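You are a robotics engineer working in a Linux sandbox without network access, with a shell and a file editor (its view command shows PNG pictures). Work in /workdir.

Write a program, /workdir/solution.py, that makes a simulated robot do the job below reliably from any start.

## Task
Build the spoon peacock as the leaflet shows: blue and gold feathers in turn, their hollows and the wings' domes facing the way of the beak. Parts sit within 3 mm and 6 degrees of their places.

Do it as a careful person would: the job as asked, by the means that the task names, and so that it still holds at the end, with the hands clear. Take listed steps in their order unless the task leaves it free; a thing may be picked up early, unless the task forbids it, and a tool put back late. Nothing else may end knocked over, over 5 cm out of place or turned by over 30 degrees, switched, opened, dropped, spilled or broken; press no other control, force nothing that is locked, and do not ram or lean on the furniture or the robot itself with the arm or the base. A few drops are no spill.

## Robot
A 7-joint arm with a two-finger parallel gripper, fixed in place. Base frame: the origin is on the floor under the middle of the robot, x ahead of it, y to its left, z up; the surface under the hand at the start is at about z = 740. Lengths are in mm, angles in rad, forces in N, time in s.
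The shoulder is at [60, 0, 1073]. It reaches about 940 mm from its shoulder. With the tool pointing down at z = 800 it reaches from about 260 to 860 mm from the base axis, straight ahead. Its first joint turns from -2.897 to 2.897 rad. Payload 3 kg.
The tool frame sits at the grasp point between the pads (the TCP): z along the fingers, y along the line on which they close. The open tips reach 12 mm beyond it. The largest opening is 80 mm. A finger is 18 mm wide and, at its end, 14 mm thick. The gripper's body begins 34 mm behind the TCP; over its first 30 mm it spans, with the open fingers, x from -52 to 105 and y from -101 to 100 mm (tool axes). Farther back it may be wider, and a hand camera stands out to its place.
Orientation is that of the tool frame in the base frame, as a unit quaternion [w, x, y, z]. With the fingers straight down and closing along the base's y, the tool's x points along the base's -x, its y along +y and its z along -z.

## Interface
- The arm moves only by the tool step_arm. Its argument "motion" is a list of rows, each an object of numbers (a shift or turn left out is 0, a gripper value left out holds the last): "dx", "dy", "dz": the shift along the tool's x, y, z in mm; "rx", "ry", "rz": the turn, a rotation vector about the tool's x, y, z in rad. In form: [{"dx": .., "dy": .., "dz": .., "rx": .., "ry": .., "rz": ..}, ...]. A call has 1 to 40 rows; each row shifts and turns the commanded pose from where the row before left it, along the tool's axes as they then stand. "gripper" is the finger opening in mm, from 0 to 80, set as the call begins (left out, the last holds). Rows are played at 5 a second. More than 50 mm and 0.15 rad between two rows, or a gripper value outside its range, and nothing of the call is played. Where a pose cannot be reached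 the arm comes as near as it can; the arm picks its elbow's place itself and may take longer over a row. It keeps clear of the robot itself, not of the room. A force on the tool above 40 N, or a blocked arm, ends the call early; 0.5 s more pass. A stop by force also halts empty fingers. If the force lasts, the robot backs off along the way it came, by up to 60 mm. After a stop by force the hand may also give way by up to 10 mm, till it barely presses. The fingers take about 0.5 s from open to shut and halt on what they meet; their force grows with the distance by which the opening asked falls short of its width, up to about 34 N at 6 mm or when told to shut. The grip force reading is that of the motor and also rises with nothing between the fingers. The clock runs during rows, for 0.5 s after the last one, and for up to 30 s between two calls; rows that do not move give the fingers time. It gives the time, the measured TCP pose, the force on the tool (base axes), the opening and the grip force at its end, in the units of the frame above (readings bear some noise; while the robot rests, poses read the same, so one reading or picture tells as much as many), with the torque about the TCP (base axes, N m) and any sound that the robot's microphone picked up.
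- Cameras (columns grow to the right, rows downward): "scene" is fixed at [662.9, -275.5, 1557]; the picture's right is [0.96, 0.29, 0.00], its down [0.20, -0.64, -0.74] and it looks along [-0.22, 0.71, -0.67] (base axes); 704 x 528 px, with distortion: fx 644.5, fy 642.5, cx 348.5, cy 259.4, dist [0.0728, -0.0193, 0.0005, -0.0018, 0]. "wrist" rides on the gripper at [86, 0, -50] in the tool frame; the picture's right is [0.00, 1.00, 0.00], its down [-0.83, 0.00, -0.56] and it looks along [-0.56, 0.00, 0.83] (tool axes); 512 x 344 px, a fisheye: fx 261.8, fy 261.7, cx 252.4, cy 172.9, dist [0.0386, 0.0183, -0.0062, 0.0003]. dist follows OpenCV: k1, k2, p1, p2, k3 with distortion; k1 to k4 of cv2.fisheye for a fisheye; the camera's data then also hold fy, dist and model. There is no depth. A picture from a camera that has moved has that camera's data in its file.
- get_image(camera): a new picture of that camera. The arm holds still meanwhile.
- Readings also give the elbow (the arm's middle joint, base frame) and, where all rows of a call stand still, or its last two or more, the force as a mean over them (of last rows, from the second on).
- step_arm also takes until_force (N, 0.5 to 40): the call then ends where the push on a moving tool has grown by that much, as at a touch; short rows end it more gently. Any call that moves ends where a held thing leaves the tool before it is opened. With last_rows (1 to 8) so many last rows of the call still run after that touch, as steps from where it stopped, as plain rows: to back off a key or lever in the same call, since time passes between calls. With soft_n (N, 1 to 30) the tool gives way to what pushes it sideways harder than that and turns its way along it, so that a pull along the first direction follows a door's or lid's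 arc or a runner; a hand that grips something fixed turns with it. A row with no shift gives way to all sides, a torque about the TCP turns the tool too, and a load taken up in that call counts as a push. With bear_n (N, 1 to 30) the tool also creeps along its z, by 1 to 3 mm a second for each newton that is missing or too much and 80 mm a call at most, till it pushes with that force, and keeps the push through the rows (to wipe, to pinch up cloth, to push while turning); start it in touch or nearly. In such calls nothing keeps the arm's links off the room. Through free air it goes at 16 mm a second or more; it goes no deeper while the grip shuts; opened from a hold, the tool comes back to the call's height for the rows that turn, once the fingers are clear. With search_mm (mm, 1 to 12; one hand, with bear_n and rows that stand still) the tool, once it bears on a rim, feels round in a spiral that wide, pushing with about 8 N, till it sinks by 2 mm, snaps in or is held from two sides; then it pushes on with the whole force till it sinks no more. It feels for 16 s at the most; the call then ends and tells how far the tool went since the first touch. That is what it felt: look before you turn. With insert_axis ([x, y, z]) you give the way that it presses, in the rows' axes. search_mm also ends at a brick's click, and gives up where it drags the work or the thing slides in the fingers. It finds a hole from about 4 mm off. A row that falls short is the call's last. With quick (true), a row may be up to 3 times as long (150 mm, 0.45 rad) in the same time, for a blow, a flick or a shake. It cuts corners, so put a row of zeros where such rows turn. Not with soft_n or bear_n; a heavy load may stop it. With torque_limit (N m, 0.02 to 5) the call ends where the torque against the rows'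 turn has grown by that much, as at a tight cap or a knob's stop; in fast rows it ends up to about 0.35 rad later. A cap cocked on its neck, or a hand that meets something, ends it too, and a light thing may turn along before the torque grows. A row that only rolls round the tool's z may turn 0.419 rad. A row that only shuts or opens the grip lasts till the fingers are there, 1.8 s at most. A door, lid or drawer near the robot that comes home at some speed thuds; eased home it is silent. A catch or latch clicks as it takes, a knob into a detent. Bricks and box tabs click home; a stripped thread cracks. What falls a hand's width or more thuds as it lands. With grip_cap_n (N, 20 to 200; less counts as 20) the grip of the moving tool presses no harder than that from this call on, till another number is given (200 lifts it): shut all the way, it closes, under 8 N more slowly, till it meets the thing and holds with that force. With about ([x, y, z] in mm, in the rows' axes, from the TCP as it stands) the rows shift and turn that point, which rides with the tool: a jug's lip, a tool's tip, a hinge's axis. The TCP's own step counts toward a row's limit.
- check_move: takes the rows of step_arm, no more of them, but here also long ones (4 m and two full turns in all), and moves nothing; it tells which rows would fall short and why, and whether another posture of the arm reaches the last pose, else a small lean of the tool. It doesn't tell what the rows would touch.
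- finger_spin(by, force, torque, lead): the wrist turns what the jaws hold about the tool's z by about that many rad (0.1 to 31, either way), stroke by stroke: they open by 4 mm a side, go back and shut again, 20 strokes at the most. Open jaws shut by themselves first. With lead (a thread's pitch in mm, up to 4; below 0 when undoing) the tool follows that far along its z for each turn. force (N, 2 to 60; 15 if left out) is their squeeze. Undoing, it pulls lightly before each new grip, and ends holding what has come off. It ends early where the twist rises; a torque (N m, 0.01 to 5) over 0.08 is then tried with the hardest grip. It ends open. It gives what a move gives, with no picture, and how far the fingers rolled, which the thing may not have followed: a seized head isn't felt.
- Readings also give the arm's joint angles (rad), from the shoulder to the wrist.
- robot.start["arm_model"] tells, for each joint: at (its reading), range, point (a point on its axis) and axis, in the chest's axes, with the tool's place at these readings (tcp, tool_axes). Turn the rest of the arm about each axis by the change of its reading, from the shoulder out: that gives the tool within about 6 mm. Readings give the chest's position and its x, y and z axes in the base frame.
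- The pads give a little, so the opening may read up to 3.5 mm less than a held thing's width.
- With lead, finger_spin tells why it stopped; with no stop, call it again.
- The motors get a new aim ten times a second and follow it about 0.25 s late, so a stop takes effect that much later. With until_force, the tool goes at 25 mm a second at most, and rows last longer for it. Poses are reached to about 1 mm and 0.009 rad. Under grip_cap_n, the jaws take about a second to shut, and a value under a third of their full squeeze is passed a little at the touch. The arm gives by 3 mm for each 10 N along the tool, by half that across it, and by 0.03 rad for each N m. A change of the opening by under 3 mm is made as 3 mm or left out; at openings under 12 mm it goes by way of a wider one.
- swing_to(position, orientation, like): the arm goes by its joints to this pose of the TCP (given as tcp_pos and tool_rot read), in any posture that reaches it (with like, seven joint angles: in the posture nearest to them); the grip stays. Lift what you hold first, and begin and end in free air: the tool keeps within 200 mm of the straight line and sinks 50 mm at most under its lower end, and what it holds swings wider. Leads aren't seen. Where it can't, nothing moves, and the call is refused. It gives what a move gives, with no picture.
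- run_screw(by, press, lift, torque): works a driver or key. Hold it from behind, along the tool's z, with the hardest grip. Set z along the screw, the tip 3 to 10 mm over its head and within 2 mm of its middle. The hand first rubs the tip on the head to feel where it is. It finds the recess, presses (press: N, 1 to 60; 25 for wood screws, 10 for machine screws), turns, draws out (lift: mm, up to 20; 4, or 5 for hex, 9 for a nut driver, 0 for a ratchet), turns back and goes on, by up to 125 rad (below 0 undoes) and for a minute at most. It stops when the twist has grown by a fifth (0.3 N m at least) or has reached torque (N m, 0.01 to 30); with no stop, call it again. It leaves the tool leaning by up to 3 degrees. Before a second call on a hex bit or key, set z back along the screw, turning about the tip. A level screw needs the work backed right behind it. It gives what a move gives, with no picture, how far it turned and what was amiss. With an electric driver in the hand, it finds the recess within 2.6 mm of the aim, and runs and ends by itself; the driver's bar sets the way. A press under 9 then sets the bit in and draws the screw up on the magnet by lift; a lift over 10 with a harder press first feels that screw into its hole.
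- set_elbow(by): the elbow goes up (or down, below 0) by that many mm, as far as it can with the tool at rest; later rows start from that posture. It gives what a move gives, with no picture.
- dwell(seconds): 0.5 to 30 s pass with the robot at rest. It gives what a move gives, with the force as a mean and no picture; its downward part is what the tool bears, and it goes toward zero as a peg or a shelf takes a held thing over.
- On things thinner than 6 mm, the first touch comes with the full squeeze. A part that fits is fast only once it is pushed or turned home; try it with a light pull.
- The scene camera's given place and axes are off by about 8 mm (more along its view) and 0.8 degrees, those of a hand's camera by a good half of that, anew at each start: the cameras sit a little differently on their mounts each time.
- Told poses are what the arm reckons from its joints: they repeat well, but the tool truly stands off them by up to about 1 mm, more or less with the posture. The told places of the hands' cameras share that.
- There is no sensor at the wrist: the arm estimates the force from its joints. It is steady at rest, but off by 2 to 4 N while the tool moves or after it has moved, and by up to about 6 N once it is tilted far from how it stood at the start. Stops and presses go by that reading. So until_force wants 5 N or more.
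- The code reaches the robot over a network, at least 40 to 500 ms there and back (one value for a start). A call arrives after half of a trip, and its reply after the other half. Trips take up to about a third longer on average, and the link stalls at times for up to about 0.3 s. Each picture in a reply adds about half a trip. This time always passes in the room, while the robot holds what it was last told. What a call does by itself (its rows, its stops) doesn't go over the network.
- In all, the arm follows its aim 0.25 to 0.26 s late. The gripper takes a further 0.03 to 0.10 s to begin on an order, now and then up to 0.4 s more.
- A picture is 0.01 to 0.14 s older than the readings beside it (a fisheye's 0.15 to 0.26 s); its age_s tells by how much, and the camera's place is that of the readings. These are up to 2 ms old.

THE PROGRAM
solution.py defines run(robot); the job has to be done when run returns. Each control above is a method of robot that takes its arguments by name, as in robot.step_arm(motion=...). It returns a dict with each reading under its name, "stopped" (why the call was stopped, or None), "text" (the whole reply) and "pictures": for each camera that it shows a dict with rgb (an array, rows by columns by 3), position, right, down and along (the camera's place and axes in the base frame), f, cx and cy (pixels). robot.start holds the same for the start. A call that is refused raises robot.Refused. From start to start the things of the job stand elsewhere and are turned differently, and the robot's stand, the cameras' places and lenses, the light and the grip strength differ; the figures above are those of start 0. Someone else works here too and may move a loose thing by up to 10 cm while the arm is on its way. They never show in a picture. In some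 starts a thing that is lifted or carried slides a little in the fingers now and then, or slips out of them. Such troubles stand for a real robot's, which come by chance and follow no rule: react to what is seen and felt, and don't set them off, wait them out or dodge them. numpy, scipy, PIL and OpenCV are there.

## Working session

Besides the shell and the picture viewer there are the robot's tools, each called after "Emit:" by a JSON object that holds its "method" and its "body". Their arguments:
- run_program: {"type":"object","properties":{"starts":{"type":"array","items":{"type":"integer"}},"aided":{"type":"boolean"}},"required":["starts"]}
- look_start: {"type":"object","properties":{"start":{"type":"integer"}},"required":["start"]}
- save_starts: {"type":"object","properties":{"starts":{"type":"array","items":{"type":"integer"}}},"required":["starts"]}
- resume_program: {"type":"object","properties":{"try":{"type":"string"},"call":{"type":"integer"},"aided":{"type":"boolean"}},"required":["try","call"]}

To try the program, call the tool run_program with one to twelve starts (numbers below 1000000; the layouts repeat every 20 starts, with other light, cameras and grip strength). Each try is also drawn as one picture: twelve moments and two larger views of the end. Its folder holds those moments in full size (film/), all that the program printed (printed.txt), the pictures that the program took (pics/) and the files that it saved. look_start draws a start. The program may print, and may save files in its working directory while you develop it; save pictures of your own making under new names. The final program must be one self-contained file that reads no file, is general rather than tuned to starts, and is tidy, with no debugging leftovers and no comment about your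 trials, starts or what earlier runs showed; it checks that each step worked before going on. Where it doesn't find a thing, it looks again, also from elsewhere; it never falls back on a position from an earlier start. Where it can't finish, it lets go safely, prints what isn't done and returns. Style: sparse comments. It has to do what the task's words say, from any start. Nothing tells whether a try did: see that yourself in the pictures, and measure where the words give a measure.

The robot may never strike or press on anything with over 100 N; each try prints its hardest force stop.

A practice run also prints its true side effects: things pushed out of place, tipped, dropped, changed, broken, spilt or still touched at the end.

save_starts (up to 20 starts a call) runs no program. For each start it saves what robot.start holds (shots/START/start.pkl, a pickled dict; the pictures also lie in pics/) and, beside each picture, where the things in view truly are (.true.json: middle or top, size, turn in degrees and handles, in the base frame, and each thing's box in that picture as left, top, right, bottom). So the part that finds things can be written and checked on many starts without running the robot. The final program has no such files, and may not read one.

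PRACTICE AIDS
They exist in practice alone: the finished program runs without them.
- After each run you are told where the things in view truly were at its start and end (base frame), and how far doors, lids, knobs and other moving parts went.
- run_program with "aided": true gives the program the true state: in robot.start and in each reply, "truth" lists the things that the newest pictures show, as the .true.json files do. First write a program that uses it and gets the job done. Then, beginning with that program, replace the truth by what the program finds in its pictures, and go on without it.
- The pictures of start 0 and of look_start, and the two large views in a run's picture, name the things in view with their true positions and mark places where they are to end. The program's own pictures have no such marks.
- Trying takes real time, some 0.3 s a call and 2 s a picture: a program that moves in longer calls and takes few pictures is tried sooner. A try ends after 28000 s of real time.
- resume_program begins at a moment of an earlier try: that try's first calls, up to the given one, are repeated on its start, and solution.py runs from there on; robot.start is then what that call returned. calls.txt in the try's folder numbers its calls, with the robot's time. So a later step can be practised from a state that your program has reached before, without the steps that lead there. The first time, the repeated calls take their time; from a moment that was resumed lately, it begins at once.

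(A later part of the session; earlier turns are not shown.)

View /workdir/v/a.png

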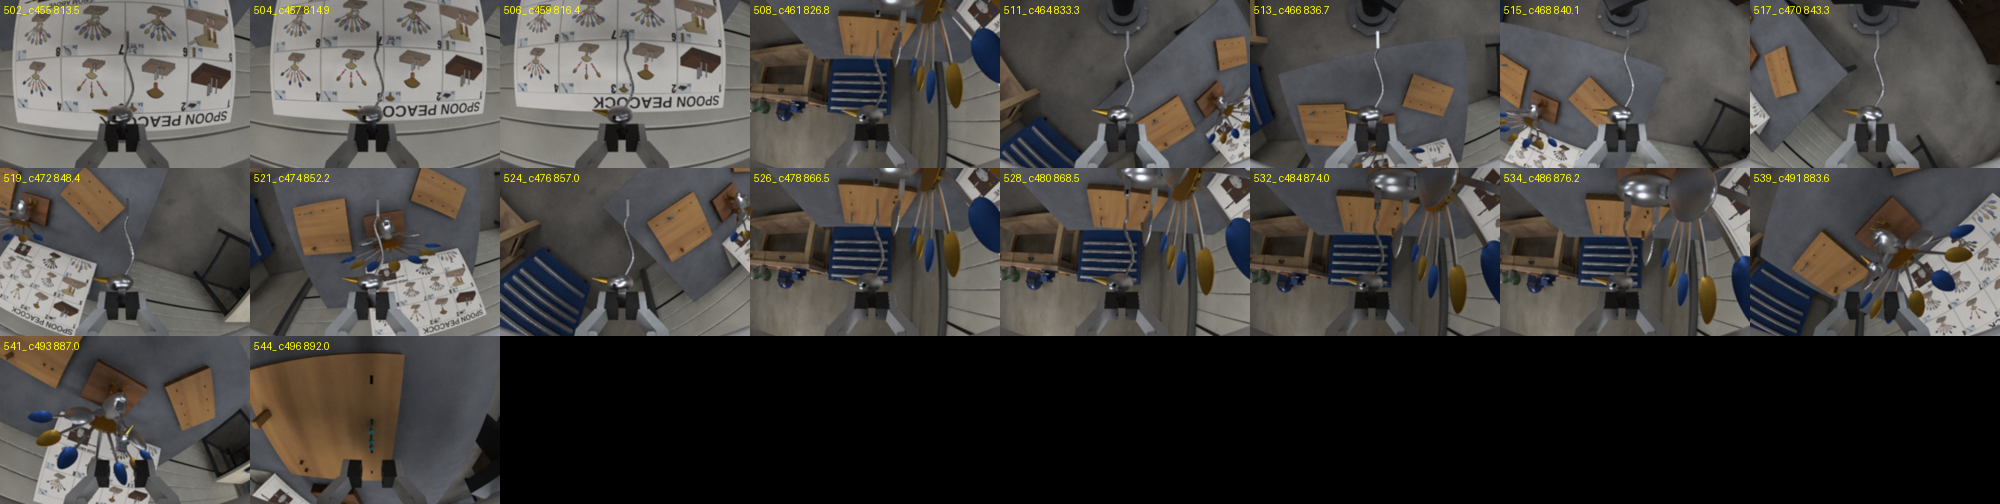

